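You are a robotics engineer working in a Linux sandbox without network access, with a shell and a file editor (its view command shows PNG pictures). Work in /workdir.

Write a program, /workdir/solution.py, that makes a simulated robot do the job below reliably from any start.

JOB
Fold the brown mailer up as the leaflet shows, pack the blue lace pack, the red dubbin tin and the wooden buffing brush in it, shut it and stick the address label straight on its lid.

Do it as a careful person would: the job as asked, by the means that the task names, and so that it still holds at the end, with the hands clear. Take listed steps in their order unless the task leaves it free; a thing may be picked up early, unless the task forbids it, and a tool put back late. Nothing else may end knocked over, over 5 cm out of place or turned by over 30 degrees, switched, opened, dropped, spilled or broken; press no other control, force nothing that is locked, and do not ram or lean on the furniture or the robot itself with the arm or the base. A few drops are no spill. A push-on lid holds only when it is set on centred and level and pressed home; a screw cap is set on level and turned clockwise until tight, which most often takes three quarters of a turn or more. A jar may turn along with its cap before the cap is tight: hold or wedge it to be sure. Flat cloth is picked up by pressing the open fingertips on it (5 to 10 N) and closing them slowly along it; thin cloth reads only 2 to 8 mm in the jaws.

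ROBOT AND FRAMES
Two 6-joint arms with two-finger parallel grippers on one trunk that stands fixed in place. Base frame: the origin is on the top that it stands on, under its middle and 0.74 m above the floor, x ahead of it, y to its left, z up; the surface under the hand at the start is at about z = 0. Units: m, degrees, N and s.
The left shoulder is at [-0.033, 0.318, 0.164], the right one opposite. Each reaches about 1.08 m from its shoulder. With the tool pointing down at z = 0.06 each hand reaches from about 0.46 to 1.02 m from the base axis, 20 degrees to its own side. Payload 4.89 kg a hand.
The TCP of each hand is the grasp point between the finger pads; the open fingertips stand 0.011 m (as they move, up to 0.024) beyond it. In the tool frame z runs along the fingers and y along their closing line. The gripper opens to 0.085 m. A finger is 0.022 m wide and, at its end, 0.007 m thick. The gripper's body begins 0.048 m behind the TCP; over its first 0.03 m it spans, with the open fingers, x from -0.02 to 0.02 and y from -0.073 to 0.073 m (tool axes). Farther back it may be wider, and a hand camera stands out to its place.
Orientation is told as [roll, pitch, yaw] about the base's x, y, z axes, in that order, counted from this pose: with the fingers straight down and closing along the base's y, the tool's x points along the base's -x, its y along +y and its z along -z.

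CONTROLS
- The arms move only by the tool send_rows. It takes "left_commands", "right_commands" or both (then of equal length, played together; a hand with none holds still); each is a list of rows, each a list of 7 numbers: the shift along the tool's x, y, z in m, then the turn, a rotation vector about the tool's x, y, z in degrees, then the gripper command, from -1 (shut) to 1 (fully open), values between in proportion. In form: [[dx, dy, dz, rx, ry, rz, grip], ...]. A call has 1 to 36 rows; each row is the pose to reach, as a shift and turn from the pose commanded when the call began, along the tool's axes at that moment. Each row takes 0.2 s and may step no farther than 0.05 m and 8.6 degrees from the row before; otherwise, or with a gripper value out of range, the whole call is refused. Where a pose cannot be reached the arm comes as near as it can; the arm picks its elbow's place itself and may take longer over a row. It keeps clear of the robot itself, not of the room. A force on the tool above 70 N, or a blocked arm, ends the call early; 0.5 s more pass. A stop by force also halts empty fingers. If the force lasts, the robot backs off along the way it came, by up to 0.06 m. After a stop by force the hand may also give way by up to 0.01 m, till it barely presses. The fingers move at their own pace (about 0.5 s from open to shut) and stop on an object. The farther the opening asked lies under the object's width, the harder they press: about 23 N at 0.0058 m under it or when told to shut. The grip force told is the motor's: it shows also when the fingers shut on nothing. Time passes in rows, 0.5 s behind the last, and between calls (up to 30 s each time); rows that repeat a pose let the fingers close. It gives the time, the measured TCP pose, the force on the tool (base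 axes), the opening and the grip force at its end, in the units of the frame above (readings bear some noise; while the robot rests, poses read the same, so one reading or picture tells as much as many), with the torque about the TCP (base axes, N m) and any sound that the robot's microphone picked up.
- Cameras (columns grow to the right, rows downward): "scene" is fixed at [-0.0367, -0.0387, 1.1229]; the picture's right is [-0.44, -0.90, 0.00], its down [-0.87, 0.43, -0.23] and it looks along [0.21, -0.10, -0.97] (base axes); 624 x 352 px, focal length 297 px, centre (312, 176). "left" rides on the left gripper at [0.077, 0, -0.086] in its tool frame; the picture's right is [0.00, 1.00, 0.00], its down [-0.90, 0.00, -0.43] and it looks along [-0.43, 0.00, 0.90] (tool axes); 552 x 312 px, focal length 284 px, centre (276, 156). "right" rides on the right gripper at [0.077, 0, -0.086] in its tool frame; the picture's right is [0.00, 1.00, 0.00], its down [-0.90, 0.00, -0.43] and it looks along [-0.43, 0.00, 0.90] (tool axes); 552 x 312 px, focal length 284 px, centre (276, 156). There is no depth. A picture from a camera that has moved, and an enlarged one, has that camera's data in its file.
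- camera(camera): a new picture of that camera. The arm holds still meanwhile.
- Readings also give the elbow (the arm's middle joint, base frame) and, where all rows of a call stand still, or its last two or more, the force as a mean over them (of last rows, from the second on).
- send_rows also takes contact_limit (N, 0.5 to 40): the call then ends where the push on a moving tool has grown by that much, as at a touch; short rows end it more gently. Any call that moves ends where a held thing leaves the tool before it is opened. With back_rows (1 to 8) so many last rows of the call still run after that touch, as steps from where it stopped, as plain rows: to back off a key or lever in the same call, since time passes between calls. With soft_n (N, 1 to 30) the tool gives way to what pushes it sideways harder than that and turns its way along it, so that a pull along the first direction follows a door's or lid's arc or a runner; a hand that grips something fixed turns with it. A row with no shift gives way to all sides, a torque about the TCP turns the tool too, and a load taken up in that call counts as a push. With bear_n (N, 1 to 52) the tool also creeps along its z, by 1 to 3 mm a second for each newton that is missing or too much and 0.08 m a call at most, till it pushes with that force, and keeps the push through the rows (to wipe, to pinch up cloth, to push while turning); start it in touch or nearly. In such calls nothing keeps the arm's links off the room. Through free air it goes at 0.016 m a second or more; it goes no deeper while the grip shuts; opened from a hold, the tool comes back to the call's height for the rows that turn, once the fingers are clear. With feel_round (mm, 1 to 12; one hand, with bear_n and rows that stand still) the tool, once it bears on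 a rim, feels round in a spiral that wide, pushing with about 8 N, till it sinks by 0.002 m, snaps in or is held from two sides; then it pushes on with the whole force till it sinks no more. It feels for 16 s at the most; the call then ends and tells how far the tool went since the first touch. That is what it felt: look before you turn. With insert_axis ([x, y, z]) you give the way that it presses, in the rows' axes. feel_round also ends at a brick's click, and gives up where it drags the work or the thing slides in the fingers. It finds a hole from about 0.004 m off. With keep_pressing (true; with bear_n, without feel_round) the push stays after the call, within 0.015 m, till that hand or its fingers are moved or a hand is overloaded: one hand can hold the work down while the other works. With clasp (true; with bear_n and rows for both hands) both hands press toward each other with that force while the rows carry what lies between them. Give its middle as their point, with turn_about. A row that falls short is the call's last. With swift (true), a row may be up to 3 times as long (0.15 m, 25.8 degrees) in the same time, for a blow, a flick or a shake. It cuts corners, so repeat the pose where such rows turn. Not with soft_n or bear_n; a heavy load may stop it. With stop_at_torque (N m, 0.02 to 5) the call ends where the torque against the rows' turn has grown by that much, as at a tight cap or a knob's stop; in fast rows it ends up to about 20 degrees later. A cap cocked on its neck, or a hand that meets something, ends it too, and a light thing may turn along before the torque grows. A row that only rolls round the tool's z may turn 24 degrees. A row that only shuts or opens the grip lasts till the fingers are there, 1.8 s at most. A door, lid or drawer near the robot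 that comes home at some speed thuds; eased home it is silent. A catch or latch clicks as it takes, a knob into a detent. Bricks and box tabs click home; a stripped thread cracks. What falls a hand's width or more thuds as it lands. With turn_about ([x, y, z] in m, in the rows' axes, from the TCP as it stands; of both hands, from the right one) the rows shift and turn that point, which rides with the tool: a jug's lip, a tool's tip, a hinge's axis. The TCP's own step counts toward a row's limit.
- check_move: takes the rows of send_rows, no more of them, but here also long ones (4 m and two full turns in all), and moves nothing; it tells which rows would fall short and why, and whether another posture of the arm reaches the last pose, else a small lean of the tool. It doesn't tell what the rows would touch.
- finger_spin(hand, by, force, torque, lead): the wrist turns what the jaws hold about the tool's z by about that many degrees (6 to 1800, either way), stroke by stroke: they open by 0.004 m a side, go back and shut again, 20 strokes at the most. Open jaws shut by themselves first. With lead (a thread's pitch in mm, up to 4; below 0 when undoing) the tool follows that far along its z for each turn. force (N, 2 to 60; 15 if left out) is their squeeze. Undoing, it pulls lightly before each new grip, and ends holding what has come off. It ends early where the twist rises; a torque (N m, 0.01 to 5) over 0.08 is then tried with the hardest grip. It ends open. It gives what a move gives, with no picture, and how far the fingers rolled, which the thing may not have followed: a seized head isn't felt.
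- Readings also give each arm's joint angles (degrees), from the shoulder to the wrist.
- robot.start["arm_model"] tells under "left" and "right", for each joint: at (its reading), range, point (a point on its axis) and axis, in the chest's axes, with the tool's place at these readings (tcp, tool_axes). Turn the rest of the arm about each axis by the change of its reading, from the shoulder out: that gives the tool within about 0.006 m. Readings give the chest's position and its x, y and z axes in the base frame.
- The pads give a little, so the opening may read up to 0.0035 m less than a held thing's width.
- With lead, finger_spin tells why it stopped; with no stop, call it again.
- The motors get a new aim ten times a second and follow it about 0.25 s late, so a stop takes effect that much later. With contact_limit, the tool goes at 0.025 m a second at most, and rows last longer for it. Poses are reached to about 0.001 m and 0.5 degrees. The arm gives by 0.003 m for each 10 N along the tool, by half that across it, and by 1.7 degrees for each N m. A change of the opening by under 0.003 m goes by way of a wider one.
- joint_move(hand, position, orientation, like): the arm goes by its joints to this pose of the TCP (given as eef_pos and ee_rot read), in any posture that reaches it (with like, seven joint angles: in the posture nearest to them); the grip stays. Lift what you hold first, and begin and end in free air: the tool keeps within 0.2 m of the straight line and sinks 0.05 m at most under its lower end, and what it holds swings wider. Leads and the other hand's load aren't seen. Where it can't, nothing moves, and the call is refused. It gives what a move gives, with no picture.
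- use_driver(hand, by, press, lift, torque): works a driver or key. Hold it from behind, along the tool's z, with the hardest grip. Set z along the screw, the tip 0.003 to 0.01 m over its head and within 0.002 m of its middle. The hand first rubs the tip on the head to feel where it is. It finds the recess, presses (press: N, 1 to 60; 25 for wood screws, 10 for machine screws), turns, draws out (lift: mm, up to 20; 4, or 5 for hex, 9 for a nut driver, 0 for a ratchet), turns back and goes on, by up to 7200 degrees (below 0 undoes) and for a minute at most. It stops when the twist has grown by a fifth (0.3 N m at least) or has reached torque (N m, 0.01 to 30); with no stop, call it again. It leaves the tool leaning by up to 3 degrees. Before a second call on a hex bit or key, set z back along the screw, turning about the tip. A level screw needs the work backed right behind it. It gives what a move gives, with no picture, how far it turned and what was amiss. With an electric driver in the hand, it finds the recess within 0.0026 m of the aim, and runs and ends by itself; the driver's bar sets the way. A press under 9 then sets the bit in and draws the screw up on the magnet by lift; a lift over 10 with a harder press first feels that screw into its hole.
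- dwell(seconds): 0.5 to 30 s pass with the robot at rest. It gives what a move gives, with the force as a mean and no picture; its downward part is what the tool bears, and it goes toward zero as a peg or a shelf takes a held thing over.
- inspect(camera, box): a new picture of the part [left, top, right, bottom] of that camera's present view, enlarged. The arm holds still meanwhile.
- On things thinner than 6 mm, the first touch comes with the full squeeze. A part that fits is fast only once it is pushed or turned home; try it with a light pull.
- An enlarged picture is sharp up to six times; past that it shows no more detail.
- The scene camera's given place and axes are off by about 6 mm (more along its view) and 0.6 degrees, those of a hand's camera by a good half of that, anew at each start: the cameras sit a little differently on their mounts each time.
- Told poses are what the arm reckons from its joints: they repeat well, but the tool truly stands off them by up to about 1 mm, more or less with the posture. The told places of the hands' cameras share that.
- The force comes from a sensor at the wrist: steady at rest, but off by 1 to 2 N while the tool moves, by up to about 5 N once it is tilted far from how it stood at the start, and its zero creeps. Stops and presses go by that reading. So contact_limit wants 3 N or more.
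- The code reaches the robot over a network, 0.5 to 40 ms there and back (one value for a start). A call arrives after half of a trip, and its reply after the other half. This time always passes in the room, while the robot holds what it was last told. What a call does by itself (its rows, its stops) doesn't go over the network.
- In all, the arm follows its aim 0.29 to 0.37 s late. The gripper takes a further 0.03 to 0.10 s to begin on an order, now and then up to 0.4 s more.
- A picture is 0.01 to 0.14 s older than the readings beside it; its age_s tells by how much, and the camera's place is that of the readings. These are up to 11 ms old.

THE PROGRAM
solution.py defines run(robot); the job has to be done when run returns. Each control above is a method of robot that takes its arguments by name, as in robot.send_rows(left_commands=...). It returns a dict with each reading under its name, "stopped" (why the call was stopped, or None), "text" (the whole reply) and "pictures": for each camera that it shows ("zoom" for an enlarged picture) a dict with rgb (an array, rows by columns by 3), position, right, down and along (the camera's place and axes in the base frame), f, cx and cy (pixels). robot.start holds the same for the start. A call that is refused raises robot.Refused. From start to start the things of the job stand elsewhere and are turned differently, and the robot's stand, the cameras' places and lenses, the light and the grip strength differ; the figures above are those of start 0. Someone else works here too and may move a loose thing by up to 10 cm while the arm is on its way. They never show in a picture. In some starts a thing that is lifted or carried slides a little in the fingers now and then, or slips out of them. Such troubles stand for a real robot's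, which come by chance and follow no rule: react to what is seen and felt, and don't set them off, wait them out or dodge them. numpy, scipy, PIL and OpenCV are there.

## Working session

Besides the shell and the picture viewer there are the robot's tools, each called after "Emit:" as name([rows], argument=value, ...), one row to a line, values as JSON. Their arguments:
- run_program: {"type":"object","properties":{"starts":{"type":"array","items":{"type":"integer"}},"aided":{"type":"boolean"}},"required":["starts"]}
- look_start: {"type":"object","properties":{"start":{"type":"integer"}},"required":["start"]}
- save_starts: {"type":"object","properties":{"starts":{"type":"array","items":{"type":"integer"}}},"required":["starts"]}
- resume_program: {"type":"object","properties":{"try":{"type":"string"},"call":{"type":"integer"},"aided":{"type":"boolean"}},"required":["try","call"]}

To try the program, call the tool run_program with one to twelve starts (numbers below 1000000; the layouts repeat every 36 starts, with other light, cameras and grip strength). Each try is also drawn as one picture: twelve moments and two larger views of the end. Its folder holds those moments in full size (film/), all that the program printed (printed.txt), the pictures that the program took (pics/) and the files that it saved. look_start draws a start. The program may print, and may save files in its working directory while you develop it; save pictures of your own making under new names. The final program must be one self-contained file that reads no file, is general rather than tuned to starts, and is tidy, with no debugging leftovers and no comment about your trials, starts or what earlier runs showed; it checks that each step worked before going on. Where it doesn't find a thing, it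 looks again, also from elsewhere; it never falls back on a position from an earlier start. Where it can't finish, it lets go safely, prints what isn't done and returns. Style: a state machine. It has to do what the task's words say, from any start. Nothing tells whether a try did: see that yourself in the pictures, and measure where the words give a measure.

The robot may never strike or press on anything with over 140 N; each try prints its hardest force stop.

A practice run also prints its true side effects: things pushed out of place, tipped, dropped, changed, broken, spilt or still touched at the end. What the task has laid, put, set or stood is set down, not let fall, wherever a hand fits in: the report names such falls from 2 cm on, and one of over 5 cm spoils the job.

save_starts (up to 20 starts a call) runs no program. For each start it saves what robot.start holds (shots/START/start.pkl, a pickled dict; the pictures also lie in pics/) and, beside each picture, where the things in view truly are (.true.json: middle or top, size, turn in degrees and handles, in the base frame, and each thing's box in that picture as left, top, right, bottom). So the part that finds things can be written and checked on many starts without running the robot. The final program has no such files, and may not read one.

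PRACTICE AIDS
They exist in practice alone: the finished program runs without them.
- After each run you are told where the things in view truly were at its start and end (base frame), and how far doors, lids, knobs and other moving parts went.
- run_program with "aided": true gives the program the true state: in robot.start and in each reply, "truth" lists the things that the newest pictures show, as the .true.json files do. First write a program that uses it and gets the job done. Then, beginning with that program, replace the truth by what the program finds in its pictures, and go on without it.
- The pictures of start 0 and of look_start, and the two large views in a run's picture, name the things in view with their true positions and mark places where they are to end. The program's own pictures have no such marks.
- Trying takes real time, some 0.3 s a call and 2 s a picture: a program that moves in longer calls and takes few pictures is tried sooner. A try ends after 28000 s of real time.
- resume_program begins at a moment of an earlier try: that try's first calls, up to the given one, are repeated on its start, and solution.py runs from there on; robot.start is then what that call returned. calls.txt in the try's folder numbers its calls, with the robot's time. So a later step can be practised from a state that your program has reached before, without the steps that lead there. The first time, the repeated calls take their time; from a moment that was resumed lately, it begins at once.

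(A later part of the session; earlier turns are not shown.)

```bash
cd /workdir && cat src/a_geom.py src/b_mailer.py
```

```text
"""Fold the mailer, pack the three goods, shut it and stick the label on.

Lengths are in mm and angles in degrees, except in the calls to the robot.
The mailer's frame has its origin under the middle of its floor, x to its
right and y toward its lid.
"""
import itertools
import re

import cv2
import numpy as np
from scipy import ndimage, sparse
from scipy.optimize import least_squares
from scipy.sparse.csgraph import dijkstra
from scipy.spatial.transform import Rotation


class Trouble(Exception):
    """A step did not go as it should."""


# --------------------------------------------------------------------------
# Poses
# --------------------------------------------------------------------------

X, Y, Z = np.eye(3)
DOWN = np.diag([-1.0, 1.0, -1.0])
FLIP_X = np.diag([-1.0, 1.0, 1.0, 1.0])
FLIP_Y = np.diag([1.0, -1.0, 1.0, 1.0])


def sin(degrees):
    return np.sin(np.radians(degrees))


def cos(degrees):
    return np.cos(np.radians(degrees))


def atan2(y, x):
    return np.degrees(np.arctan2(y, x))


def wrap(degrees, period=360.0):
    return (degrees + period / 2) % period - period / 2


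def norm(v):
    return np.sqrt(np.einsum("...i,...i", v, v))


def heading(degrees):
    return np.array([cos(degrees), sin(degrees), 0.0])


def rot(axis, degrees):
    """Rotation matrices about one unit axis."""
    cross = np.cross(np.eye(3), axis)
    angle = np.asarray(degrees, float)[..., None, None]
    return np.eye(3) + sin(angle) * cross + (1 - cos(angle)) * (cross @ cross)


def pose(place=(0, 0, 0), axes=np.eye(3)):
    T = np.zeros(np.broadcast_shapes(np.shape(place)[:-1], np.shape(axes)[:-2]) + (4, 4))
    T[..., :3, :3], T[..., :3, 3], T[..., 3, 3] = axes, place, 1
    return T


def lying(x, y, yaw, z=0.0):
    """The pose of something level."""
    return pose(np.stack(np.broadcast_arrays(x, y, z), -1), rot(Z, yaw))


def spot_of(T):
    """x, y and yaw of something level."""
    return np.array([T[0, 3], T[1, 3], atan2(T[1, 0], T[0, 0])])


def hinge(point, axis, degrees):
    """A turn about an axis through a point."""
    R = rot(axis, degrees)
    return pose(point - R @ np.asarray(point, float), R)


inv = np.linalg.inv


def apply(T, points):
    points = np.asarray(points, float)
    if points.ndim == 1:
        return T[..., :3, :3] @ points + T[..., :3, 3]
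    return points @ np.swapaxes(T[..., :3, :3], -1, -2) + T[..., None, :3, 3]


def shifted(T, shift):
    return pose(shift) @ T


def turn_between(A, B):
    return Rotation.from_matrix(A[:3, :3].T @ B[:3, :3]).as_rotvec(degrees=True)


def blend(A, B, share):
    turn = Rotation.from_rotvec(share * turn_between(A, B), degrees=True).as_matrix()
    return pose(A[:3, 3] + share * (B[:3, 3] - A[:3, 3]), A[:3, :3] @ turn)


# --------------------------------------------------------------------------
# The arms
# --------------------------------------------------------------------------

HANDS = ("left", "right")
OTHER = {"left": "right", "right": "left"}
OPEN = 85.0
SHOULDER = np.array([60.0, -420.0, 164.0])  # the left arm mirrors the right one
UPPER_ARM, FOREARM, WRIST_ASIDE, WRIST, HAND = 425.0, 392.0, 134.0, 100.0, 242.0
JOINT_RANGE = np.array([[-165, 165], [-60, 108], [18, 160], [-60, 200], [18, 162], [-171, 171]], float)

# The arm as a chain of balls, from its foot to its fingertips.
ARM_RADII = np.array([66] * 3 + [60] * 2 + [52] * 5 + [57] * 3 + [42] * 6 + [42] * 5
                     + [42, 42, 41, 40, 40, 39, 34, 20, 13, 24] + [21, 22, 16, 12] * 2, float)
ARM_BERTH = np.array([18] * 13 + [6] * 6 + [0] * 23)
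FOOT, TRUNK, FOREARM_BALLS = slice(0, 3), slice(0, 10), slice(13, 18)
MOVING, LINKS, WRIST_ON, GRIPPER = slice(3, None), slice(3, 28), slice(19, None), slice(28, None)


def finger_length(gap):
    """How far the fingertips stand beyond the TCP at this opening."""
    return 24.2 - 57 * (0.996 - np.sqrt(1 - (np.asarray(gap) / 114 - 0.0906) ** 2))


def tool(tip, camera, lean=0.0, toward=0.0, gap=0.0):
    """The TCP pose with the fingertips at tip, the camera on the side of the
    heading `camera`, and the hand leaning toward the heading `toward`."""
    axes = rot(heading(toward + 90), lean) @ rot(Z, camera - 180) @ DOWN
    return pose(np.asarray(tip, float) - finger_length(gap) * axes[:, 2], axes)


def joints(hand, T):
    """Joint angles for TCP poses; NaN where the arm does not reach."""
    if hand == "left":
        T = FLIP_Y @ T @ FLIP_Y
    wrist = T[..., :3, 3] - HAND * T[..., :3, 2] - SHOULDER
    with np.errstate(invalid="ignore"):
        out = np.sqrt(wrist[..., 0] ** 2 + wrist[..., 1] ** 2 - WRIST_ASIDE ** 2)
        q1 = wrap(atan2(wrist[..., 1], wrist[..., 0]) - atan2(WRIST_ASIDE, out))
        axes = rot(Z, -q1) @ T[..., :3, :3]
        q5 = np.degrees(np.arccos(-axes[..., 1, 2]))
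        pitch = atan2(-axes[..., 0, 2], -axes[..., 2, 2])
        r, h = out - WRIST * cos(pitch), wrist[..., 2] + WRIST * sin(pitch)
        q3 = np.degrees(np.arccos((r * r + h * h - UPPER_ARM ** 2 - FOREARM ** 2) / (2 * UPPER_ARM * FOREARM)))
        q2 = atan2(r, h) - atan2(FOREARM * sin(q3), UPPER_ARM + FOREARM * cos(q3))
        roll = np.swapaxes(rot(Y, pitch) @ rot(X, q5 - 90) @ DOWN, -1, -2) @ axes
        q = np.stack([q1, q2, q3, wrap(q2 + q3 - pitch - 100) + 100, q5, atan2(roll[..., 1, 0], roll[..., 0, 0])], -1)
        within = ((q > JOINT_RANGE[:, 0]) & (q < JOINT_RANGE[:, 1])).all(-1) & (out > 70)
    return np.where(within[..., None], q, np.nan)


def arm_shape(hand, q, gap):
    """The TCP poses and the middles of the arm's balls at these joint angles."""
    swing = rot(Z, q[..., 0])
    aside = swing @ Y
    upper, fore = swing @ rot(Y, q[..., 1]) @ Z, swing @ rot(Y, q[..., 1] + q[..., 2]) @ Z
    pitched = swing @ rot(Y, q[..., 1] + q[..., 2] - q[..., 3])
    ahead = pitched @ X
    axes = pitched @ rot(X, q[..., 4] - 90) @ DOWN @ rot(Z, q[..., 5])
    elbow = SHOULDER + UPPER_ARM * upper + 7 * aside
    wrist = elbow + FOREARM * fore + 127 * aside
    tcp = wrist + WRIST * ahead + HAND * axes[..., 2]
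    balls = [SHOULDER + z * Z + 0 * aside for z in (-120, -50, 15)]
    balls += [SHOULDER + d * aside for d in (80, 155)]
    balls += [SHOULDER + 138 * aside + d * upper for d in (75, 145, 215, 285, 355)]
    balls += [elbow + d * aside for d in (140, 80, 15)]
    balls += [elbow + d * fore for d in (60, 115, 170, 225, 280, 335)]
    balls += [wrist - d * aside for d in (147, 100, 50)] + [wrist + d * ahead for d in (-8, 45)]
    half, tip = np.asarray(gap)[..., None] / 2, finger_length(gap)[..., None]
    local = [(0, 0, z) for z in (-262, -235, -205, -175, -140, -105, -72)]
    local += [(81, 0, -94), (55, 0, -110), (-42, 0, -93)]
    for s in (1, -1):
        local += [(0, s * (43 + 0.24 * half), -66), (0, s * (30 + 0.56 * half), -35),
                  (0, s * (half + 8), tip - 32), (0, s * (half + 3), tip - 11)]
    balls += [tcp + x * axes[..., 0] + y * axes[..., 1] + z * axes[..., 2] for x, y, z in local]
    T, balls = pose(tcp, axes), np.stack(balls, -2).astype(np.float32)
    if hand == "left":
        T, balls = FLIP_Y @ T @ FLIP_Y, balls * np.float32([1, -1, 1])
    return T, balls


def ball_gap(a, a_radii, b, b_radii):
    """The least distance between two sets of balls."""
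    square = (a * a).sum(-1)[..., :, None] + (b * b).sum(-1)[..., None, :] - 2 * a @ np.swapaxes(b, -1, -2)
    return (np.sqrt(np.abs(square)) - np.float32(a_radii[:, None] + b_radii)).min((-1, -2))


def arms_gap(a, b):
    """How far two arms are from where the robot would stop them."""
    return ball_gap(a, ARM_RADII + ARM_BERTH, b, ARM_RADII + ARM_BERTH)


def own_gap(balls):
    """How far an arm is from where the robot would stop it short of itself."""
    return np.minimum(*(ball_gap(balls[..., a, :], ARM_RADII[a], balls[..., b, :], ARM_RADII[b]) - keep
                        for a, b, keep in ((TRUNK, WRIST_ON, 26), (FOREARM_BALLS, GRIPPER, 10))))


PARKED = {"left": tool((416, 407, 360), 180), "right": tool((416, -407, 360), 180)}


# --------------------------------------------------------------------------
# The mailer
# --------------------------------------------------------------------------

CARD = 3.0
SIDES = {"right": 1, "left": -1}


def both_halves(points):
    return points + [(-x, y) for x, y in points[::-1]]


def make_panels():
    """name: (parent, nearest point of its crease, outline) on the flat blank."""
    panels = {
        "floor": (None, None, both_halves([(103.3, -58.9), (103.3, 58.9)])),
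        "front wall": ("floor", (0, -58.9), both_halves([(100, -135.5), (100, -58.9)])),
        "back wall": ("floor", (0, 58.9), both_halves([(100, 58.9), (100, 136.1)])),
        "lid": ("back wall", (0, 136.1), both_halves([(93, 136.1), (93, 250.5)])),
        "tuck flap": ("lid", (0, 250.5), both_halves([(88, 250.5), (88, 298), (85, 309.5), (76.5, 318), (65, 321)])),
    }
    ear = [(100, 61), (151, 61), (154, 65), (154, 117), (130, 131), (100, 133)]
    right = {
        "front ear": ("front wall", 100, [(x, -y) for x, y in ear[::-1]]),
        "back ear": ("back wall", 100, ear),
        "outer wall": ("floor", 103.3, [(103.3, -60), (180.3, -60), (180.3, 60), (103.3, 60)]),
        "wall top": ("outer wall", 180.3, [(180.3, -56.5), (187, -56.5), (187, 56.5), (180.3, 56.5)]),
        "inner wall": ("wall top", 187, [(187, -56.2), (260, -53), (260, 53), (187, 56.2)]),
        "lid wing": ("lid", 92.3, [(92.3, 138), (104, 139), (118, 144), (130, 152), (145, 167), (160, 187),
                                   (160.5, 220), (92.3, 243)]),
    }
    for side, s in SIDES.items():
        for name, (parent, crease, outline) in right.items():
            parent = parent if parent not in right else f"{side} {parent}"
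            panels[f"{side} {name}"] = (parent, (s * crease, 0), [(s * x, y) for x, y in outline[::s]])
    return {name: (parent, crease, np.array([(x, y, CARD / 2) for x, y in outline]))
            for name, (parent, crease, outline) in panels.items()}


PANELS = make_panels()


def panel_poses(folds):
    """Where the folds (name: degrees) take each panel of the flat blank."""
    poses = {}
    for name, (parent, crease, _) in PANELS.items():
        poses[name] = poses.get(parent, np.eye(4))
        if folds.get(name):
            axis = np.sign([crease[1], -crease[0], 0])
            poses[name] = poses[name] @ hinge((*crease, CARD / 2), axis, folds[name])
    return poses


def along_outline(corners, spacing):
    """Points round a polygon, its corners among them."""
    ends = np.roll(corners, -1, 0)
    return np.vstack([np.linspace(a, b, int(norm(b - a) // spacing) + 1, endpoint=False)
                      for a, b in zip(corners, ends)])


def mailer_rim(folds):
    points = np.vstack([apply(T, along_outline(PANELS[name][2], 30)) for name, T in panel_poses(folds).items()])
    return points[np.unique(np.round(points / 12), axis=0, return_index=True)[1]]


class Box:
    """A block between two corners of its own frame."""

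    def __init__(self, frame, low, high):
        low, high = np.array(low, float), np.array(high, float)
        self.frame, self.half = frame @ pose((low + high) / 2), np.float32((high - low) / 2)
        self.inward = np.float32(inv(self.frame))

    def distance(self, points):
        local = points.reshape(-1, 3) @ self.inward[:3, :3].T + self.inward[:3, 3]
        return norm(np.maximum(np.abs(local) - self.half, 0)).reshape(points.shape[:-1])

    def corners(self):
        return apply(self.frame, np.array(list(itertools.product((-1, 1), repeat=3))) * self.half)


def mailer_boxes(frame, folds):
    return [Box(frame @ T, PANELS[name][2].min(0) - 1.5 * Z, PANELS[name][2].max(0) + 1.5 * Z)
            for name, T in panel_poses(folds).items()]


def box_gap(boxes, balls, radii):
    """The least distance between blocks and a set of balls."""
    gap = np.full(balls.shape[:-2], np.inf)
    for box in boxes:
        gap = np.minimum(gap, (box.distance(balls) - radii).min(-1))
    return gap
```

```bash
cd /workdir && cat src/c_strokes.py
```

```text
# --------------------------------------------------------------------------
# What the hands do, in the mailer's frame
# --------------------------------------------------------------------------

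class Stroke:
    """One hand's way through a step: named legs, each a list of (pose, finger gap).
    It begins and ends in free air. `bears` lists where it needs the table under it."""

    def __init__(self, cost=0.0, bears=(), **legs):
        self.cost, self.bears, self.legs = cost, np.reshape(bears, (-1, 3)), legs

    def keys(self, names=None):
        return [key for name, leg in self.legs.items() if names is None or name in names for key in leg]

    def changed(self, before, after=np.eye(4), cost=0.0):
        legs = {name: [(before @ T @ after, gap) for T, gap in leg] for name, leg in self.legs.items()}
        return Stroke(self.cost + cost, apply(before, self.bears), **legs)

    def on_side(self, s):
        """This stroke, laid out for the right side, on side s."""
        return self if s > 0 else self.changed(FLIP_X, FLIP_Y)

    def either_way(self, cost=0.0):
        """This stroke, and the same with the camera on the other side."""
        return [self, self.changed(np.eye(4), lying(0, 0, 180), cost)]


class Step:
    """The ways to do a step: strokes for the working hand and, for each job of the
    other hand, its strokes and the legs of the work that it lasts through.
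    `shapes` are the folds that the mailer goes through, by (leg, key) of the work."""

    def __init__(self, work, shapes, **helps):
        self.work, self.shapes, self.helps = work, shapes, helps


def key(tip, camera, lean=0.0, toward=0.0, gap=0.0):
    return tool(tip, camera, lean, toward, gap), gap


def presses(x, y, camera, z=CARD, gap=OPEN, above=100.0, cost=0.0):
    """Fingertips pressed on the card."""
    over, near, on = (key((x, y, h), camera, gap=gap) for h in (above, z + 8, z))
    return Stroke(cost, (x, y, 0), come=[over, near], on=[on], leave=[near, over]).either_way()


def front_pinches(xs, roll=0, bears=()):
    """The front wall taken from above, to tip the mailer's right side up by `roll`."""
    strokes = []
    for x in xs:
        over, astride, down = (key((x, y, z), 0, gap=60) for y, z in ((-68, 100), (-68, 60), (-58.9, 44)))
        legs = dict(come=[over, astride, down], shut=[(down[0], 0.0)])
        if roll:
            legs["tip"] = [(hinge((-185 * np.sign(roll), 0, 0), Y, -roll) @ down[0], 0.0)]
        strokes += Stroke(0, bears, **legs, leave=[down, astride, over]).either_way()
    return strokes


def under_panel(crease, outward, angle, radius, below):
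    """A point on the outer side of a panel that is folded up by angle."""
    along, up = cos(angle) * outward + sin(angle) * Z, cos(angle) * Z - sin(angle) * outward
    return np.asarray(crease, float) + radius * along - below * up


def front_wall_step(folds):
    """One fingertip lifts the edge a little by friction and hands it over to the flank of the
    other. Both then fold the wall well past upright, so that it springs back to nearly upright."""
    def flanks(first, second):
        """The hand with its two fingers' leading corners at these (y, z)."""
        (y, z), (dy, dz) = np.add(first, second) / 2, np.subtract(first, second)
        turn = rot(Z, atan2(dy, 56)) @ rot(Y, -atan2(dz, 56))
        return pose((55, y, z), turn) @ tool((0, -11, 0), 270, gap=50), 50.0

    def level(y, z):
        return flanks((y, z), (y, z))

    def behind(angle, radius=58):
        return level(*under_panel((0, -58.9, 1.5), -Y, angle, radius, 1.5)[1:])

    edge = -135.5
    stroke = Stroke(
        come=[flanks((edge - 8, z), (edge - 15, z + 1)) for z in (45, 6)],
        on=[flanks((edge - 8, 0), (edge - 15, 1))],
        lift=[flanks((edge + a, za), (edge + b, zb)) for a, za, b, zb in
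              ((-5, 0, -12, 1), (5, 0, -2, 1), (5, 0, -2, 1), (5, 4, -2, 1), (5, 9, -2, 1), (5, 9, 5, 1),
               (-1, 9, 7, 1), (0, 9, 8, 9))],
        fold=[level(-58.9 - 70 * cos(a) - 1.5 * sin(a), 75 * sin(a) - 7) for a in (15, 25, 35, 45, 55, 65)]
        + [behind(a) for a in (75, 90, 105, 120, 132, 143)] + [behind(154, 56)],
        leave=[behind(a) for a in (120, 95, 70, 55)] + [behind(58, 115)])
    work = [s.on_side(side) for side in (1, -1) for s in stroke.either_way()]
    hold = [s for x in (-45, 45) for s in presses(x, 36, 90, above=45)]
    shapes = {("fold", 1): {**folds, "front wall": 20}, ("leave", -1): {**folds, "front wall": 77}}
    return Step(work, shapes, hold=(hold, None))


def back_wall_step(folds, s):
    """One hand tips the blank, the other gets under the edge of the tuck flap and
    swings the back wall and the lid well past upright."""
    def flank(corner, toward, lean):
        """The shut fingers, with the tip of their leading flank at corner."""
        return key(corner + 11 * (cos(lean) * heading(toward) - sin(lean) * Z), toward + 180, lean, toward)

    work = []
    for toward, x, y in ((90, 50, 305), (45, 70, 302), (0, 72, 285)):
        def at(angle, radius=y - 58.9):
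            late = min(angle / 60, 1)
            corner = under_panel((x + late * (40 - x), 58.9, 1.5), Y, angle, radius, 1.5)
            return flank(corner, toward + late * (max(toward, 60) - toward), max(40 - angle / 3, 15))

        under = np.array([x, y, 17.0])
        work += Stroke(
            come=[flank(under + d * heading(toward) + h * Z, toward, 40) for d, h in ((32, 30), (30, 0), (0, 0))],
            rest=[at(5)],
            lift=[at(a, min(y - 58.9, 246 - a / 6)) for a in (15, 30, 45, 60, 75, 88)],
            ease=[at(a, 232) for a in (70, 55, 42)],
            fold=[at(a, r) for a, r in ((60, 232), (78, 232), (95, 232), (112, 225), (124, 195), (132, 140),
                                        (136, 66), (147, 64), (160, 62))],
            leave=[at(a, r) for a, r in ((134, 68), (128, 140), (120, 200), (108, 235), (90, 245), (74, 250), (72, 295))],
        ).either_way()
    floor = [presses(x, 0, 270)[0] for x in (-40, 40)]
    flap = [presses(222 * side, 0, 90 - 90 * side, above=45)[0] for side in (1, -1)]
    shapes = {moment: {**folds, "back wall": a} for moment, a in
              ((("lift", 0), 15), (("lift", 2), 45), (("lift", 5), 85), (("fold", 3), 110), (("fold", -1), 140),
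               (("leave", -1), 81))}
    return Step([w.on_side(s) for w in work], shapes, tip=(front_pinches((-45, 45), 11 * s, [(-150 * s, 205, 0), (-200 * s, 0, 0)]), ("come", "rest")),
                floor=(floor, ("rest", "lift", "ease")), flap=(flap, None))


def side_step(folds, side):
    """One hand holds the front wall upright. The other sweeps both ears round with a leaning
    finger, stands the back wall up by its wing, gets under the side flap, raises it, rolls the
    inner wall over with one finger and squeezes it home against the outer wall."""
    def leaning(x, y, z, toward=0):
        return key((x, y, z), toward - 90, 48, toward)

    def ear(end):
        def at(angle, radius, toward):
            half_finger = 11 * abs(cos(angle + toward)) + 5 * abs(sin(angle + toward))
            x, y, _ = (100, 59, 0) + radius * heading(-angle) + (1.5 + half_finger) * heading(90 - angle)
            return leaning(x, end * y, 18, end * toward)

        return [leaning(195, end * 115, 40, end * 15), leaning(146, end * 112, 18, end * 15),
                at(0, 46, 15), at(20, 43, 12), at(45, 36, 5), at(70, 34, 0), at(95, 34, -5), at(120, 34, -15),
                at(145, 36, -25), at(165, 38, -30), at(180, 38, -30), at(180, 38, -30), at(180, 38, -30),
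                at(140, 36, -22), at(100, 34, -8), at(60, 36, 0), leaning(185, 0, 40)]

    def raising(angle, radius, lean):
        return key(under_panel((103.3, -10, 1.5), X, angle, radius, 8), 270, lean, 0)

    def rolling(angle, outer):
        x, z = 96.6 - 48 * sin(angle) + 1.5 * cos(angle), 78.5 + 48 * cos(angle) + 1.5 * sin(angle)
        return key(((x + outer) / 2, -6, z), 270, gap=outer - x)

    home = rolling(180, 105)
    stroke = Stroke(
        come=[leaning(205, -115, 60, -15)],
        ears=ear(-1) + ear(1),
        stand=[leaning(*place) for place in ((205, 135, 120), (143, 135, 136), (143, 60, 140), (200, 55, 135))],
        beside=[leaning(295, -10, 70), leaning(288, -10, 10)],
        under=[leaning(243, -10, 10), raising(14, 140, 45)],
        lift=[raising(a, 143 - a / 5, 55 - a / 2) for a in (28, 42, 56, 70, 84, 96)],
        roll=[rolling(25, 105), rolling(50, 112), rolling(75, 112), rolling(95, 109)]
        + [rolling(a, 106) for a in (115, 135, 150, 165)] + [home],
        squeeze=[(home[0], 0.0)],
        leave=[(home[0], 35.0), key((100, -6, 110), 270, gap=35)])
    s = SIDES[side]
    shapes = {("lift", k): {**folds, f"{side} outer wall": a} for k, a in ((0, 20), (2, 56), (5, 90))}
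    hold = front_pinches((-40 * s, -65 * s), 7 * s, [(-200 * s, 0, 0)])
    return Step([stroke.on_side(s)], shapes, tip=(hold, None))
```

```bash
cd /workdir && cat src/d_plan.py src/e_rig.py
```

```text
# --------------------------------------------------------------------------
# Planning
# --------------------------------------------------------------------------

TIGHT, ROOMY = 6.0, 30.0  # the least clearance taken, and one beyond which more is no better
MAST = [Box(np.eye(4), (-48, -48, 0), (48, 48, 70)), Box(np.eye(4), (-95, -32, 65), (85, 32, 118)),
        Box(pose((0, 0, 100), rot(Y, -9.6)), (-22, -22, 0), (22, 22, 1000))]
CEILING = 720.0


class Room:
    """What is known of the things on the table."""

    def __init__(self):
        self.mailer, self.folds = None, {}
        self.blocks = {}  # name: Box
        self.table = [-np.inf, np.inf]  # x of its edges

    def arm_gap(self, balls, ignore=()):
        """An arm's distance from itself, the table and all that stands on it but the mailer."""
        boxes = MAST + [box for name, box in self.blocks.items() if name not in ignore]
        heights, radii = balls[..., LINKS, 2], ARM_RADII[LINKS]
        gap = np.minimum(own_gap(balls), box_gap(boxes, balls[..., MOVING, :], ARM_RADII[MOVING]))
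        gap = np.minimum(gap, np.minimum(heights - radii, CEILING - heights - radii).min(-1))
        return np.nan_to_num(gap, nan=-np.inf)

    def travel_gap(self, hand, q, gap, other, load=None):
        """The clearance of an arm on its way, with a load (balls in the tool's frame, radius)."""
        T, balls = arm_shape(hand, q, gap)
        boxes = [] if self.mailer is None else mailer_boxes(self.mailer, self.folds)
        moving, radii = balls[..., MOVING, :], ARM_RADII[MOVING]
        clear = np.minimum(self.arm_gap(balls), arms_gap(balls, other))
        clear = np.minimum(clear, np.minimum(box_gap(boxes, moving, radii), (moving[..., 2] - radii).min(-1)))
        if load is not None:
            held, radii = np.float32(apply(T, load[0])), np.full(len(load[0]), load[1])
            boxes += MAST + list(self.blocks.values())
            for each in (box_gap(boxes, held, radii), ball_gap(held, radii, other, ARM_RADII),
                         ball_gap(held, radii, balls[..., :19, :], ARM_RADII[:19]), (held[..., 2] - radii).min(-1)):
                clear = np.minimum(clear, each)
        return clear

    def on_table(self, frames, points, margin):
        x = apply(frames, points)[..., 0]
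        return ((x > self.table[0] + margin) & (x < self.table[1] - margin)).all(-1)

    def mailer_gap(self, frames, folds):
        """For the mailer at each of these frames: its clearance, and how much of
        it lies flat in the slit under the robot's feet."""
        rim = mailer_rim(folds)
        points = np.float32(apply(frames, rim))
        feet = np.minimum(np.hypot(points[..., 0] - SHOULDER[0], np.abs(points[..., 1]) + SHOULDER[1]) - 70,
                          np.min([box.distance(points) for box in MAST], 0))
        gap = box_gap(self.blocks.values(), points, 0)
        raised = rim[:, 2] > 2 * CARD
        if raised.any():
            gap = np.minimum(gap, feet[..., raised].min(-1))
        steady = self.on_table(frames, rim.mean(0)[None], 45) & self.on_table(frames, np.zeros((1, 3)), 15)
        return np.where(steady, gap, -np.inf), (feet <= 5).mean(-1)


def stroke_balls(room, hand, frames, keys, boxes=(), ignore=()):
    """An arm's balls along keys, given in each of these frames, and its least clearance.
    The blocks `boxes`, given in the same frame as the keys, count for all but the gripper."""
    q = joints(hand, frames[:, None] @ np.array([T for T, _ in keys]))
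    reached = np.isfinite(q).all((1, 2)) & (np.abs(np.diff(q, axis=1)) < 100).all((1, 2))
    balls = np.zeros(q.shape[:2] + (len(ARM_RADII), 3), np.float32)
    clear = np.full(len(frames), -np.inf)
    if reached.any():
        balls[reached] = arm_shape(hand, q[reached], np.array([gap for _, gap in keys]))[1]
        local = np.float32(apply(inv(frames[reached])[:, None], balls[reached][..., LINKS, :]))
        clear[reached] = np.minimum(room.arm_gap(balls[reached], ignore),
                                    box_gap(boxes, local, ARM_RADII[LINKS])).min(1)
    return balls, clear


def thinned(keys):
    """The keys that differ enough from the one before to be worth checking."""
    kept = keys[:1]
    for T, gap in keys[1:]:
        if norm(apply(T, [(0, 0, 0), (80, 0, -HAND)]) - apply(kept[-1][0], [(0, 0, 0), (80, 0, -HAND)])).max() > 25:
            kept.append((T, gap))
    return kept + keys[-1:]


def cramp(clear, least):
    """The cost of a small clearance, in mm of dragging."""
    return np.where(clear >= least, 12 * np.maximum(ROOMY - np.maximum(clear, least), 0), np.inf)


def standing_boxes(shapes):
    boxes = [box for folds in shapes for box in mailer_boxes(np.eye(4), folds) if box.corners()[:, 2].max() > 30]
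    return list({box.frame.round(1).tobytes(): box for box in boxes}.values())


def rate_step(room, steps, frames, least):
    """For the mailer at each frame: the cost of the best way among these steps,
    and that way as (working hand, {job: stroke})."""
    best, ways = np.full(len(frames), np.inf), [None] * len(frames)
    for step in steps:
        boxes, before = standing_boxes(step.shapes.values()), standing_boxes([room.folds])
        moments = {moment: standing_boxes([folds]) for moment, folds in step.shapes.items()}
        gaps, buried = zip(*(room.mailer_gap(frames, folds) for folds in step.shapes.values()))
        place_cost = cramp(np.min(gaps, 0), least) / 2 + 1500 * np.max(buried, 0)
        for hand, work in itertools.product(HANDS, step.work):
            cost = np.where(room.on_table(frames, work.bears, 8), place_cost + work.cost, np.inf)
            index = np.flatnonzero(cost < best)
            balls, clear = stroke_balls(room, hand, frames[index], thinned(work.keys()), before)
            for (leg, k), then in moments.items():
                fits = clear >= least
                at_key = stroke_balls(room, hand, frames[index[fits]], [work.legs[leg][k]], then)[1]
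                clear[fits] = np.minimum(clear[fits], at_key)
            if not step.helps:
                clear = np.minimum(clear, arms_gap(balls, parked_balls(OTHER[hand])).min(1))
            cost = cost[index] + cramp(clear, least)
            promising = cost < best[index]
            index, cost, balls = index[promising], cost[promising], balls[promising]
            if not len(index):
                continue
            picks = {}
            for job, (strokes, during) in step.helps.items():
                near = balls if during is None else stroke_balls(room, hand, frames[index], work.keys(during))[0]
                costs = []
                for stroke in strokes:
                    held, clear = stroke_balls(room, OTHER[hand], frames[index], stroke.keys()[:-1],
                                               boxes if during is None else before)
                    fits = (clear >= least) & room.on_table(frames[index], stroke.bears, 20)
                    clear[~fits] = -np.inf
                    for k in range(int(during is None), held.shape[1] - 1):
                        clear[fits] = np.minimum(clear[fits], arms_gap(near[fits], held[fits, k, None]).min(1))
                    costs.append(cramp(clear, least) + stroke.cost)
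                picks[job] = [strokes[k] for k in np.argmin(costs, 0)]
                cost = cost + np.min(costs, 0)
            for k in np.flatnonzero(cost < best[index]):
                best[index[k]] = cost[k]
                ways[index[k]] = (hand, {"work": work, **{job: picks[job][k] for job in picks}})
    return best, ways


def parked_balls(hand):
    return arm_shape(hand, joints(hand, PARKED[hand]), OPEN)[1]


def in_parts(function, frames, size=1500):
    return np.concatenate([function(frames[k:k + size]) for k in range(0, len(frames), size)], -1)


class DragMap:
    """Where the mailer can be dragged from where it lies, with which grips, at what cost."""

    CELL = np.array([20.0, 20.0, 12.0])
    WEIGHT = np.array([1.0, 1.0, 2.5])
    NEW_GRIP = 200.0

    def __init__(self, room, strokes):
        self.room, self.grips = room, list(itertools.product(HANDS, strokes))
        self.boxes = standing_boxes([room.folds])
        here = spot_of(room.mailer)
        low, high = np.minimum(here[:2], (100, -450)) - 60, np.maximum(here[:2], (480, 450)) + 60
        first = np.append(np.floor((low - here[:2]) / self.CELL[:2]), 0).astype(int)
        shape = (*np.ceil((high - low) / self.CELL[:2]).astype(int) + 1, round(360 / self.CELL[2]))
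        cells = np.indices(shape).reshape(3, -1).T
        spots = here + (cells + first) * self.CELL
        gap, buried = in_parts(lambda f: np.array(room.mailer_gap(f, room.folds)), lying(*spots.T))
        start = np.ravel_multi_index(-first, shape)
        self.least = float(np.clip(gap[start] - 1, 0, 14))
        free = gap >= self.least
        free[start] = True
        start, cells, self.spots = free[:start].sum(), cells[free], spots[free]
        toll = (1 + 6 * buried + np.clip(ROOMY - gap, 0, ROOMY) / 10)[free]
        held = np.array([in_parts(lambda f: self.grip_fits(grip, f), lying(*self.spots.T)) for grip in self.grips])

        # Layer 0 of the graph is the mailer let go of; each grip has a layer above it.
        count = len(cells)
        number = np.full(np.add(shape, (1, 1, 0)), -1)
        number[tuple(cells.T)] = np.arange(count)
        layer, cell = np.nonzero(held)
        edges = [(cell, (layer + 1) * count + cell, np.full(len(cell), self.NEW_GRIP / 2))]
        for move in list(itertools.product((-1, 0, 1), repeat=3))[:13]:
            beside = number[tuple(((cells + move) % number.shape).T)]
            layer, cell = np.nonzero(held & held[:, beside] & (beside >= 0))
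            length = norm(move * self.CELL * self.WEIGHT) * (toll[cell] + toll[beside[cell]]) / 2
            edges.append(((layer + 1) * count + cell, (layer + 1) * count + beside[cell], length))
        a, b, length = map(np.concatenate, zip(*edges))
        graph = sparse.csr_matrix((length, (a, b)), ((len(self.grips) + 1) * count,) * 2)
        cost, self.before = dijkstra(graph, False, start, True)
        self.cost = cost[:count]

    def grip_fits(self, grip, frames):
        hand, stroke = grip
        balls, clear = stroke_balls(self.room, hand, frames, stroke.legs["come"], self.boxes)
        fits = (clear > 12) & self.room.on_table(frames, stroke.bears, 35)
        fits[fits] = arms_gap(balls[fits], parked_balls(OTHER[hand])).min(1) > 12
        return fits

    def hauls(self, goal):
        """The way to a cell as a list of (hand, stroke, frames of the mailer)."""
        nodes = [goal]
        while self.before[nodes[-1]] >= 0:
            nodes.append(self.before[nodes[-1]])
        hauls = []
        for layer, group in itertools.groupby(nodes[::-1], lambda node: node // len(self.spots)):
            if layer:
                spots = self.spots[np.array(list(group)) % len(self.spots)]
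                spots[:, 2] = np.unwrap(spots[:, 2], period=360)
                spots[1:-1] = (spots[:-2] + 2 * spots[1:-1] + spots[2:]) / 4
                hauls.append((*self.grips[layer - 1], lying(*spots.T)))
        return hauls


def plan_step(room, steps, grips, content=250.0):
    """Returns the hauls that bring the mailer to where one of the steps can be done,
    and the way to do it there. It stays where it is if that costs under `content`."""
    cost, ways = rate_step(room, steps, room.mailer[None], TIGHT)
    best, goal, way = cost[0], None, ways[0]
    if best < content:
        return [], way
    drags = DragMap(room, grips)
    order = np.argsort(drags.cost)[1:np.isfinite(drags.cost).sum()]
    for k in range(0, len(order), 200):
        cells = order[k:k + 200]
        if drags.cost[cells[0]] / 2 >= best:
            break
        cost, ways = rate_step(room, steps, lying(*drags.spots[cells].T), TIGHT + 4)
        cost += drags.cost[cells] / 2
        if cost.min() < best:
            best, goal, way = cost.min(), cells[cost.argmin()], ways[cost.argmin()]
    if way is None:
        raise Trouble("there is no room for the hands")
    return ([] if goal is None else drags.hauls(goal)), way


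def joint_line(a, b):
    return np.linspace(a, b, int((np.abs(b - a) / (2, 2, 2, 4, 4, 7)).max()) + 2)


def find_route(gap_at, start, goal):
    """Joint angles from start to goal that keep clear, by two trees grown toward each other."""
    ends = np.array([start, goal])
    end_gaps = gap_at(ends)
    scale = np.array([1, 1, 1, 0.6, 0.6, 0.25])

    def clear_part(a, b):
        line = joint_line(a, b)
        wanted = np.minimum((end_gaps - 2 + 0.5 * norm((line[:, None] - ends) * scale)).min(1), 22)
        return line[:np.argmin(np.append(gap_at(line) >= wanted, False))]

    def joined(a, b):
        return len(clear_part(a, b)) == len(joint_line(a, b))

    def grow(tree, target):
        branch = min(tree, key=lambda each: norm((each[-1] - target) * scale))
        part = clear_part(branch[-1], target)
        if len(part) > 1:
            tree.append(branch + [part[-1]])
        return len(part) > 1

    chance = np.random.default_rng(0)
    trees = [[start]], [[goal]]
    for attempt in range(1500):
        if joined(trees[0][-1][-1], trees[1][-1][-1]):
            break
        spread = min(10 + attempt / 2, 50) * chance.normal(size=6)
        target = np.clip(start + chance.uniform() * (goal - start) + spread - (0, 10, 5, 0, 0, 0), *JOINT_RANGE.T)
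        if grow(trees[attempt % 2], target):
            grow(trees[1 - attempt % 2], trees[attempt % 2][-1][-1])
    else:
        raise Trouble("the arm finds no clear way")
    corners = trees[0][-1] + trees[1][-1][::-1]
    route = np.vstack([joint_line(a, b) for a, b in zip(corners, corners[1:])])
    for _ in range(60 * (len(corners) > 2)):
        i, j = np.sort(chance.integers(len(route), size=2))
        if joined(route[i], route[j]):
            route = np.vstack([route[:i], joint_line(route[i], route[j]), route[j + 1:]])
    return route


# --------------------------------------------------------------------------
# Moving the hands
# --------------------------------------------------------------------------

GIVE = 0.3  # mm that the arm yields for each newton along the tool


class Rig:
    """The robot, moved through keys (pose, finger gap) in the base frame."""

    def __init__(self, robot, room):
        self.robot, self.room, self.reading = robot, room, robot.start
        self.aim = {hand: self.at(hand) for hand in HANDS}
        self.gap = {hand: min(self.opening(hand), OPEN) for hand in HANDS}
        self.heard = ""

    def at(self, hand):
        axes = Rotation.from_euler("xyz", self.reading[f"{hand}_ee_rot"], degrees=True).as_matrix() @ DOWN
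        return pose(1000 * np.array(self.reading[f"{hand}_eef_pos"]), axes)

    def opening(self, hand):
        return 1000 * self.reading[f"{hand}_finger_gap"]

    def force(self, hand):
        return np.array(self.reading[f"{hand}_contact_force"])

    def balls(self, hand):
        return arm_shape(hand, joints(hand, self.aim[hand]), self.gap[hand])[1]

    def send(self, rows, **options):
        """Plays rows {hand: keys}. Returns whether an asked-for touch ended them."""
        done = 0
        while done < max(map(len, rows.values())):
            commands = {f"{hand}_commands": self.commands(hand, keys[done:done + 36]) for hand, keys in rows.items()}
            self.reading = self.robot.send_rows(**commands, **options)
            self.heard += self.reading["text"]
            stopped = self.reading["stopped"] or next(
                (text for name, text in self.reading.items() if "out of reach" in name), None)
            if not stopped:
                done += 36
                continue
            self.aim.update({hand: self.at(hand) for hand in HANDS})
            if "as was asked" in stopped:
                return True
            if "left the tool" not in stopped:
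                raise Trouble(f"the arm stopped: {stopped}")
            # Card that springs off the fingers ends a call too: go on from there.
            done += int(re.search(r"\d+|$", stopped)[0] or 36) - 1
            rest = {hand: keys[min(done, len(keys) - 1):] for hand, keys in rows.items()}
            self.gap.update({hand: keys[0][1] for hand, keys in rest.items()})
            return self.move(rest, 245, **options)
        return False

    def commands(self, hand, keys):
        start, rows = self.aim[hand], []
        for T, gap in keys:
            if abs(gap - self.gap[hand]) > 3.2 or gap == 0:
                self.gap[hand] = gap
            row = (*(inv(start) @ T)[:3, 3] / 1000, *turn_between(start, T), 2 * self.gap[hand] / OPEN - 1)
            rows.append([float(value) for value in row])
            self.aim[hand] = T
        return rows

    def move(self, ways, speed=100.0, settle=0, **options):
        """Moves the hands together through their keys {hand: keys}, at up to speed mm/s."""
        rows = {hand: [(self.aim[hand], self.gap[hand])] for hand in ways}
        for keys in zip(*ways.values()):
            pairs = [(rows[hand][-1], end) for hand, end in zip(ways, keys)]
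            need = max(max(norm(B[:3, 3] - A[:3, 3]) / (0.2 * speed), norm(turn_between(A, B)) / 8.2)
                       for (A, _), (B, _) in pairs)
            count = max(1, int(np.ceil(need - 1e-6)))
            for hand, ((A, a), (B, b)) in zip(ways, pairs):
                rows[hand] += [(blend(A, B, u), a + u * (b - a)) for u in np.arange(1, count + 1) / count]
        return self.send({hand: keys[1:] + keys[-1:] * settle for hand, keys in rows.items()}, **options)

    def nudge(self, hand, shift, speed=30.0, **options):
        return self.move({hand: [(shifted(self.aim[hand], shift), self.gap[hand])]}, speed, **options)

    def fingers(self, hand, gap):
        self.move({hand: [(self.aim[hand], gap)]}, settle=1)

    def dwell(self, seconds):
        self.reading = self.robot.dwell(seconds=seconds)

    def travel(self, hand, goal, gap, load=None):
        """Takes a hand through free air to a pose."""
        other, wider = self.balls(OTHER[hand]), max(gap, self.gap[hand])
        start, end = joints(hand, self.aim[hand]), joints(hand, goal)
        if np.isnan([start, end]).any():
            raise Trouble("a pose is out of reach")
        route = find_route(lambda q: self.room.travel_gap(hand, q, wider, other, load), start, end)
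        poses = arm_shape(hand, route, gap)[0]
        kept = [0]
        for k in range(1, len(poses) - 1):
            A, B = poses[kept[-1]], poses[k + 1]
            if norm(B[:3, 3] - A[:3, 3]) > 96 or norm(turn_between(A, B)) > 16.4 or \
                    np.abs(route[k + 1] - route[kept[-1]])[:5].max() > 14:
                kept.append(k)
        self.move({hand: [(poses[k], gap) for k in kept[1:]] + [(goal, gap)]}, 240)

    def park(self, hand):
        if not np.allclose(self.aim[hand], PARKED[hand], atol=0.01):
            self.travel(hand, PARKED[hand], self.gap[hand])

    def press(self, hand, on, force):
        """Presses the fingertips down with about this force on what is expected at the key `on`."""
        free = self.force(hand)[2]
        self.move({hand: [(shifted(on[0], -GIVE * force * Z), on[1])]}, 30, settle=1)
        for _ in range(3):
            missing = force - (self.force(hand)[2] - free)
            if abs(missing) < 1.5 + 0.15 * force:
                return
            self.nudge(hand, -GIVE * missing * Z, settle=1)
        raise Trouble("the fingers do not bear where they should")
```

```bash
cd /workdir && cat src/g_job.py dev/t_head.py dev/aid.py dev/build.sh; tail -n 60 solution.py; ls runs
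```

```text
# --------------------------------------------------------------------------
# The job
# --------------------------------------------------------------------------

class Job:
    def __init__(self, robot):
        self.room = Room()
        self.rig = Rig(robot, self.room)
        self.eyes = Eyes(self.rig, self.room)

    def placed(self, keys):
        return [(self.room.mailer @ T, gap) for T, gap in keys]

    def play(self, hand, keys, speed=80.0, **options):
        return self.rig.move({hand: self.placed(keys)}, speed, **options)

    def arrive(self, hand, stroke, load=None):
        self.rig.travel(hand, *self.placed(stroke.legs["come"])[0], load)

    def take_hold(self, hand, stroke, force=25.0):
        self.arrive(hand, stroke)
        self.play(hand, stroke.legs["come"][1:])
        if "on" in stroke.legs:
            self.rig.press(hand, self.placed(stroke.legs["on"])[0], force)
        else:
            self.rig.fingers(hand, 0)

    def let_go(self, hand, stroke):
        if "on" not in stroke.legs:
            self.rig.fingers(hand, stroke.legs["leave"][0][1])
        self.play(hand, stroke.legs["leave"], 150)

    def grips(self):
        folds = self.room.folds
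        strokes = []
        if "front wall" in folds:
            strokes += front_pinches((-60, 60))
        spots = [(222 * s, 0, 0) for side, s in SIDES.items() if f"{side} outer wall" not in folds]
        spots += [(0, y, 90) for name, y in (("front wall", -95), ("back wall", 285)) if name not in folds]
        if "back wall" not in folds:
            spots.append((0, 97, 90))
        return strokes + [stroke for spot in spots for stroke in presses(*spot, above=45)]

    def drag(self, hand, stroke, frames):
        self.rig.park(OTHER[hand])
        self.take_hold(hand, stroke, 12)
        held = inv(frames[0]) @ self.rig.aim[hand]
        self.rig.move({hand: [(frame @ held, self.rig.gap[hand]) for frame in frames[1:]]}, 90)
        self.room.mailer = frames[-1] @ inv(frames[0]) @ self.room.mailer
        self.let_go(hand, stroke)

    def prepare(self, steps):
        """Brings the mailer to where one of the steps can be done; returns the way to do it."""
        for attempt in range(4):
            self.eyes.find_mailer()
            hauls, way = plan_step(self.room, steps, self.grips(), 1e9 if attempt else 500)
            if not hauls:
                return way
            for haul in hauls:
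                self.drag(*haul)
        raise Trouble("the mailer does not come to where there is room")

    def front_wall(self):
        rig = self.rig
        hand, way = self.prepare([front_wall_step(self.room.folds)])
        legs = way["work"].legs
        rig.park(hand)
        self.take_hold(OTHER[hand], way["hold"], 30)
        self.eyes.find_mailer()
        self.arrive(hand, way["work"])
        self.play(hand, legs["come"][1:])
        on = self.placed(legs["on"])[0]
        rig.press(hand, on, 5)
        level = (rig.at(hand)[2, 3] - on[0][2, 3]) * Z
        for name, speed in (("lift", 12), ("fold", 50), ("leave", 100)):
            rig.move({hand: [(shifted(T, level), gap) for T, gap in self.placed(legs[name])]}, speed)
            if name == "fold":
                rig.dwell(4)
        self.room.folds["front wall"] = 81
        rig.park(hand)
        self.let_go(OTHER[hand], way["hold"])

    def back_wall(self):
        rig = self.rig
        hand, way = self.prepare([back_wall_step(self.room.folds, s) for s in (1, -1)])
        legs, helper = way["work"].legs, OTHER[hand]
        rig.park(hand)
        self.take_hold(helper, way["tip"])
        self.arrive(hand, way["work"])
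        self.play(helper, way["tip"].legs["tip"], 30)
        self.play(hand, legs["come"][1:] + legs["rest"])
        self.play(helper, way["tip"].legs["shut"], 30)
        self.let_go(helper, way["tip"])
        self.take_hold(helper, way["floor"])
        self.play(hand, legs["lift"], 125)
        self.play(hand, legs["ease"], 150)
        self.let_go(helper, way["floor"])
        self.room.folds["back wall"] = 45
        self.take_hold(helper, way["flap"])
        self.play(hand, legs["fold"], 120)
        rig.dwell(4)
        self.play(hand, legs["leave"], 150)
        self.room.folds["back wall"] = 81
        rig.park(hand)
        self.let_go(helper, way["flap"])

    def side(self, side):
        rig = self.rig
        hand, way = self.prepare([side_step(self.room.folds, side)])
        legs, helper = way["work"].legs, OTHER[hand]
        rig.park(hand)
        self.take_hold(helper, way["tip"])
        self.arrive(hand, way["work"])
        self.play(hand, legs["ears"], 125)
        self.play(hand, legs["stand"], 120)
        self.play(hand, legs["beside"], 150)
        self.play(helper, way["tip"].legs["tip"], 30)
        self.play(hand, legs["under"], 125)
        self.play(helper, way["tip"].legs["shut"], 30)
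        self.play(hand, legs["lift"], 125)
        self.play(hand, legs["roll"], 40)
        rig.fingers(hand, 0)
        self.let_go(hand, way["work"])
        self.room.folds.update({f"{side} {name}": 90 for name in ("outer wall", "wall top", "inner wall")})
        rig.park(hand)
        self.let_go(helper, way["tip"])
Eyes=TrueEyes
def setup(robot,folds,below=121):
    spy=Spy(robot); TRUE.setdefault('mailer leaflet',dict(centre=[-0.275,0.3],yaw=90))
    TRUE.setdefault('label feeder',dict(centre=[0.184,-0.106],yaw=124)); TRUE.setdefault('goods board',dict(centre=[0.188,0.709],yaw=-106))
    j=Job(spy); j.room.table=[-395,395]; j.eyes.find_mailer(); watch(j,spy); keywise(j.rig,below)
    j.room.folds.update(folds); j.rig.keywise=False
    prep=j.prepare
    def p(s):
        j.rig.keywise=False; w=prep(s); j.rig.keywise=True; print('at',spot_of(j.room.mailer)); return w
    j.prepare=p
    return j,spy
def zoom(j,spy,h,p,w=50):
    c=spy.camera(camera=h)['pictures'][h]; d=apply(j.room.mailer,p)/1000-np.array(c['position']); z=d@c['along']
    u,v=c['cx']+c['f']*(d@c['right'])/z,c['cy']+c['f']*(d@c['down'])/z
    u=np.clip(u,w,552-w); v=np.clip(v,.56*w,312-.56*w)
    spy.inspect(camera=h,box=[int(u-w),int(v-.56*w),int(u+w),int(v+.56*w)])


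# ---- development only
import time
np.set_printoptions(precision=1, suppress=True, linewidth=200)
TRUE = {}
SHORT = lambda n: ''.join(w[0] for w in n.split())


class Spy:
    """Passes calls on, and keeps the truth."""
    def __init__(self, robot):
        self.robot, self.start, self.Refused, self.calls, self.log = robot, robot.start, robot.Refused, 0, None
        self.note(robot.start)

    def note(self, r):
        self.fresh = {t['name'].replace('brown mailer ', ''): t for t in (r.get('truth') or [])}
        TRUE.update(self.fresh)
        return r

    def __getattr__(self, name):
        def call(**kw):
            r = self.note(getattr(self.robot, name)(**kw)); self.calls += 1
            if self.log and name == 'send_rows': self.log(r, [h for h in HANDS if h + '_commands' in kw])
            return r
        return call


def true_pose(name, z=0):
    t = TRUE[name]
    return lying(t['centre'][0] * 1000, t['centre'][1] * 1000, t['yaw'], z)


def fill_room(room):
    if 'label feeder' in TRUE:
        room.blocks['feeder'] = Box(true_pose('label feeder'), (-60, -52, 0), (60, 59, 75))
        room.blocks['label'] = Box(true_pose('label feeder'), (-50, -83, 68), (50, 9, 76))
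    if 'mailer leaflet' in TRUE:
        room.blocks['leaflet'] = Box(true_pose('mailer leaflet') @ pose((0, -96, 0), rot(X, -25)), (-210, 0, -80), (210, 170, 297))
    if 'goods board' in TRUE:
        room.blocks['board'] = Box(true_pose('goods board'), (-70, -135, 0), (70, 135, 29))


class TrueEyes:
    def __init__(self, rig, room):
        self.rig, self.room = rig, room
        fill_room(room)

    def find_mailer(self, *a, **k):
        self.room.mailer = true_pose('brown mailer')


def watch(job, spy):
    last = {}
    def log(r, hands, tag=''):
        old, job.rig.reading = job.rig.reading, r
        M = job.room.mailer
        import sys
        f = sys._getframe(); names = []
        while f: names.append(f.f_code.co_name); f = f.f_back
        if 'travel' in names: hands = []
        s = ''
        for h in hands:
            tip = apply(inv(M) @ job.rig.at(h), (0, 0, finger_length(job.rig.opening(h))))
            s += ' %s%s F%s g%.0f' % (h[0], str(tip.round().astype(int).tolist()).replace(' ', ''), str((job.rig.force(h) @ M[:3, :3]).round().astype(int).tolist()).replace(' ', ''), job.rig.opening(h))
        for n, t in sorted(spy.fresh.items()):
            if 'now' in t and abs(t['now'] - last.get(n, 0)) > 1.5:
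                s += ' %s=%.0f' % (SHORT(n), t['now']); last[n] = t['now']
        if 'brown mailer' in spy.fresh:
            e = np.append(spot_of(inv(M) @ true_pose('brown mailer')), TRUE['brown mailer']['tilt'])
            if np.abs(e - last.get('M', 0)).max() > 1.2: s += ' dM%s' % str(e.round().astype(int).tolist()).replace(' ', ''); last['M'] = e
        if 0: s += ' Z ' + ' '.join('%s%.0f' % (SHORT(n), 1000 * t['centre'][2]) for n, t in spy.fresh.items() if n in PANELS and 'ear' not in n)
        for k in r:
            if 'sound' in k or 'hear' in k: s += ' SOUND %s %s' % (k, r[k])
        if s: print('#%d t%.0f%s' % (spy.calls, r['clock'], s))
        job.rig.reading = old
    spy.log = log


def keywise(rig, below=61):
    """Plays slow moves key by key, so that each is logged."""
    move = rig.move
    def each(ways, speed=100.0, **kw):
        if speed >= below or not rig.keywise: return move(ways, speed, **kw)
        for keys in zip(*ways.values()):
            if move({h: [k] for h, k in zip(ways, keys)}, speed, **kw): return True
    rig.move, rig.keywise = each, True
#!/bin/bash
# build.sh            -> clean solution.py ; build.sh - < test.py -> with dev aids and the test's run()
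cd /workdir; cat src/*.py dev/aid.py > dev/lib.py
if [ $# -eq 0 ]; then cat src/*.py > solution.py; else cat dev/lib.py "$@" > solution.py; fi
        f = sys._getframe(); names = []
        while f: names.append(f.f_code.co_name); f = f.f_back
        if 'travel' in names: hands = []
        s = ''
        for h in hands:
            tip = apply(inv(M) @ job.rig.at(h), (0, 0, finger_length(job.rig.opening(h))))
            s += ' %s%s F%s g%.0f' % (h[0], str(tip.round().astype(int).tolist()).replace(' ', ''), str((job.rig.force(h) @ M[:3, :3]).round().astype(int).tolist()).replace(' ', ''), job.rig.opening(h))
        for n, t in sorted(spy.fresh.items()):
            if 'now' in t and abs(t['now'] - last.get(n, 0)) > 1.5:
                s += ' %s=%.0f' % (SHORT(n), t['now']); last[n] = t['now']
        if 'brown mailer' in spy.fresh:
            e = np.append(spot_of(inv(M) @ true_pose('brown mailer')), TRUE['brown mailer']['tilt'])
            if np.abs(e - last.get('M', 0)).max() > 1.2: s += ' dM%s' % str(e.round().astype(int).tolist()).replace(' ', ''); last['M'] = e
        if 0: s += ' Z ' + ' '.join('%s%.0f' % (SHORT(n), 1000 * t['centre'][2]) for n, t in spy.fresh.items() if n in PANELS and 'ear' not in n)
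        for k in r:
            if 'sound' in k or 'hear' in k: s += ' SOUND %s %s' % (k, r[k])
        if s: print('#%d t%.0f%s' % (spy.calls, r['clock'], s))
        job.rig.reading = old
    spy.log = log


def keywise(rig, below=61):
    """Plays slow moves key by key, so that each is logged."""
    move = rig.move
    def each(ways, speed=100.0, **kw):
        if speed >= below or not rig.keywise: return move(ways, speed, **kw)
        for keys in zip(*ways.values()):
            if move({h: [k] for h, k in zip(ways, keys)}, speed, **kw): return True
    rig.move, rig.keywise = each, True
Eyes=TrueEyes
def setup(robot,folds,below=121):
    spy=Spy(robot); TRUE.setdefault('mailer leaflet',dict(centre=[-0.275,0.3],yaw=90))
    TRUE.setdefault('label feeder',dict(centre=[0.184,-0.106],yaw=124)); TRUE.setdefault('goods board',dict(centre=[0.188,0.709],yaw=-106))
    j=Job(spy); j.room.table=[-395,395]; j.eyes.find_mailer(); watch(j,spy); keywise(j.rig,below)
    j.room.folds.update(folds); j.rig.keywise=False
    prep=j.prepare
    def p(s):
        j.rig.keywise=False; w=prep(s); j.rig.keywise=True; print('at',spot_of(j.room.mailer)); return w
    j.prepare=p
    return j,spy
def zoom(j,spy,h,p,w=50):
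    c=spy.camera(camera=h)['pictures'][h]; d=apply(j.room.mailer,p)/1000-np.array(c['position']); z=d@c['along']
    u,v=c['cx']+c['f']*(d@c['right'])/z,c['cy']+c['f']*(d@c['down'])/z
    u=np.clip(u,w,552-w); v=np.clip(v,.56*w,312-.56*w)
    spy.inspect(camera=h,box=[int(u-w),int(v-.56*w),int(u+w),int(v+.56*w)])
def run(robot):
    j,spy=setup(robot,{'front wall':81}); rig=j.rig; rig.gap={'left':0,'right':0}; spy.log=None
    keys=set(robot.start)
    def tell(): print(apply(inv(j.room.mailer)@rig.at('right'),(0,0,24.2)),rig.force('right')@j.room.mailer[:3,:3],'g%.1f'%rig.opening('right'),*['%s%.1f'%(SHORT(n),t['now']) for n,t in sorted(spy.fresh.items()) if 'now' in t and n[0]!='l' and 'wing' not in n],{k:v for k,v in rig.reading.items() if k not in keys})
    tell()
    j.play('right',[key((99,-6,31),270,gap=13)],20,settle=2); tell()
    for z in (22,14,10,6,2,-2,-6,-10): 
        j.play('right',[key((99,-6,z),270,gap=13)],20,settle=1); tell()
        if rig.force('right')[2]>35: break
    rig.dwell(4); tell()
    j.play('right',[key((99,-6,z+16),270,gap=13)],30,settle=1); tell()
    rig.nudge('left',j.room.mailer[:3,:3]@(0,-2,0),settle=1); rig.fingers('left',10); tell()
    j.play('right',[key((99,-6,z),270,gap=13)],30,settle=3); tell()
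    j.play('right',[key((99,-6,z+16),270,gap=13)],30,settle=1); tell()
    rig.fingers('right',35); tell()
003_start26
004_start3
005_start0
005_start3
006_start28
007_start28
007_start31
008_start31
009_start28
009_start8
010_start28
011_start28
012_start28
013_start28
014_start28
015_start28
016_start28
017_start26
017_start8
018_start1
019_start1
020_start1
021_start1
022_start1
023_start1
024_start1
025_start1
026_start1
027_start1
028_start1
029_start1
030_start1
031_start1
032_start1
033_start1
034_start1
035_start1
036_start1
037_start1
038_start1
039_start1
040_start1
```

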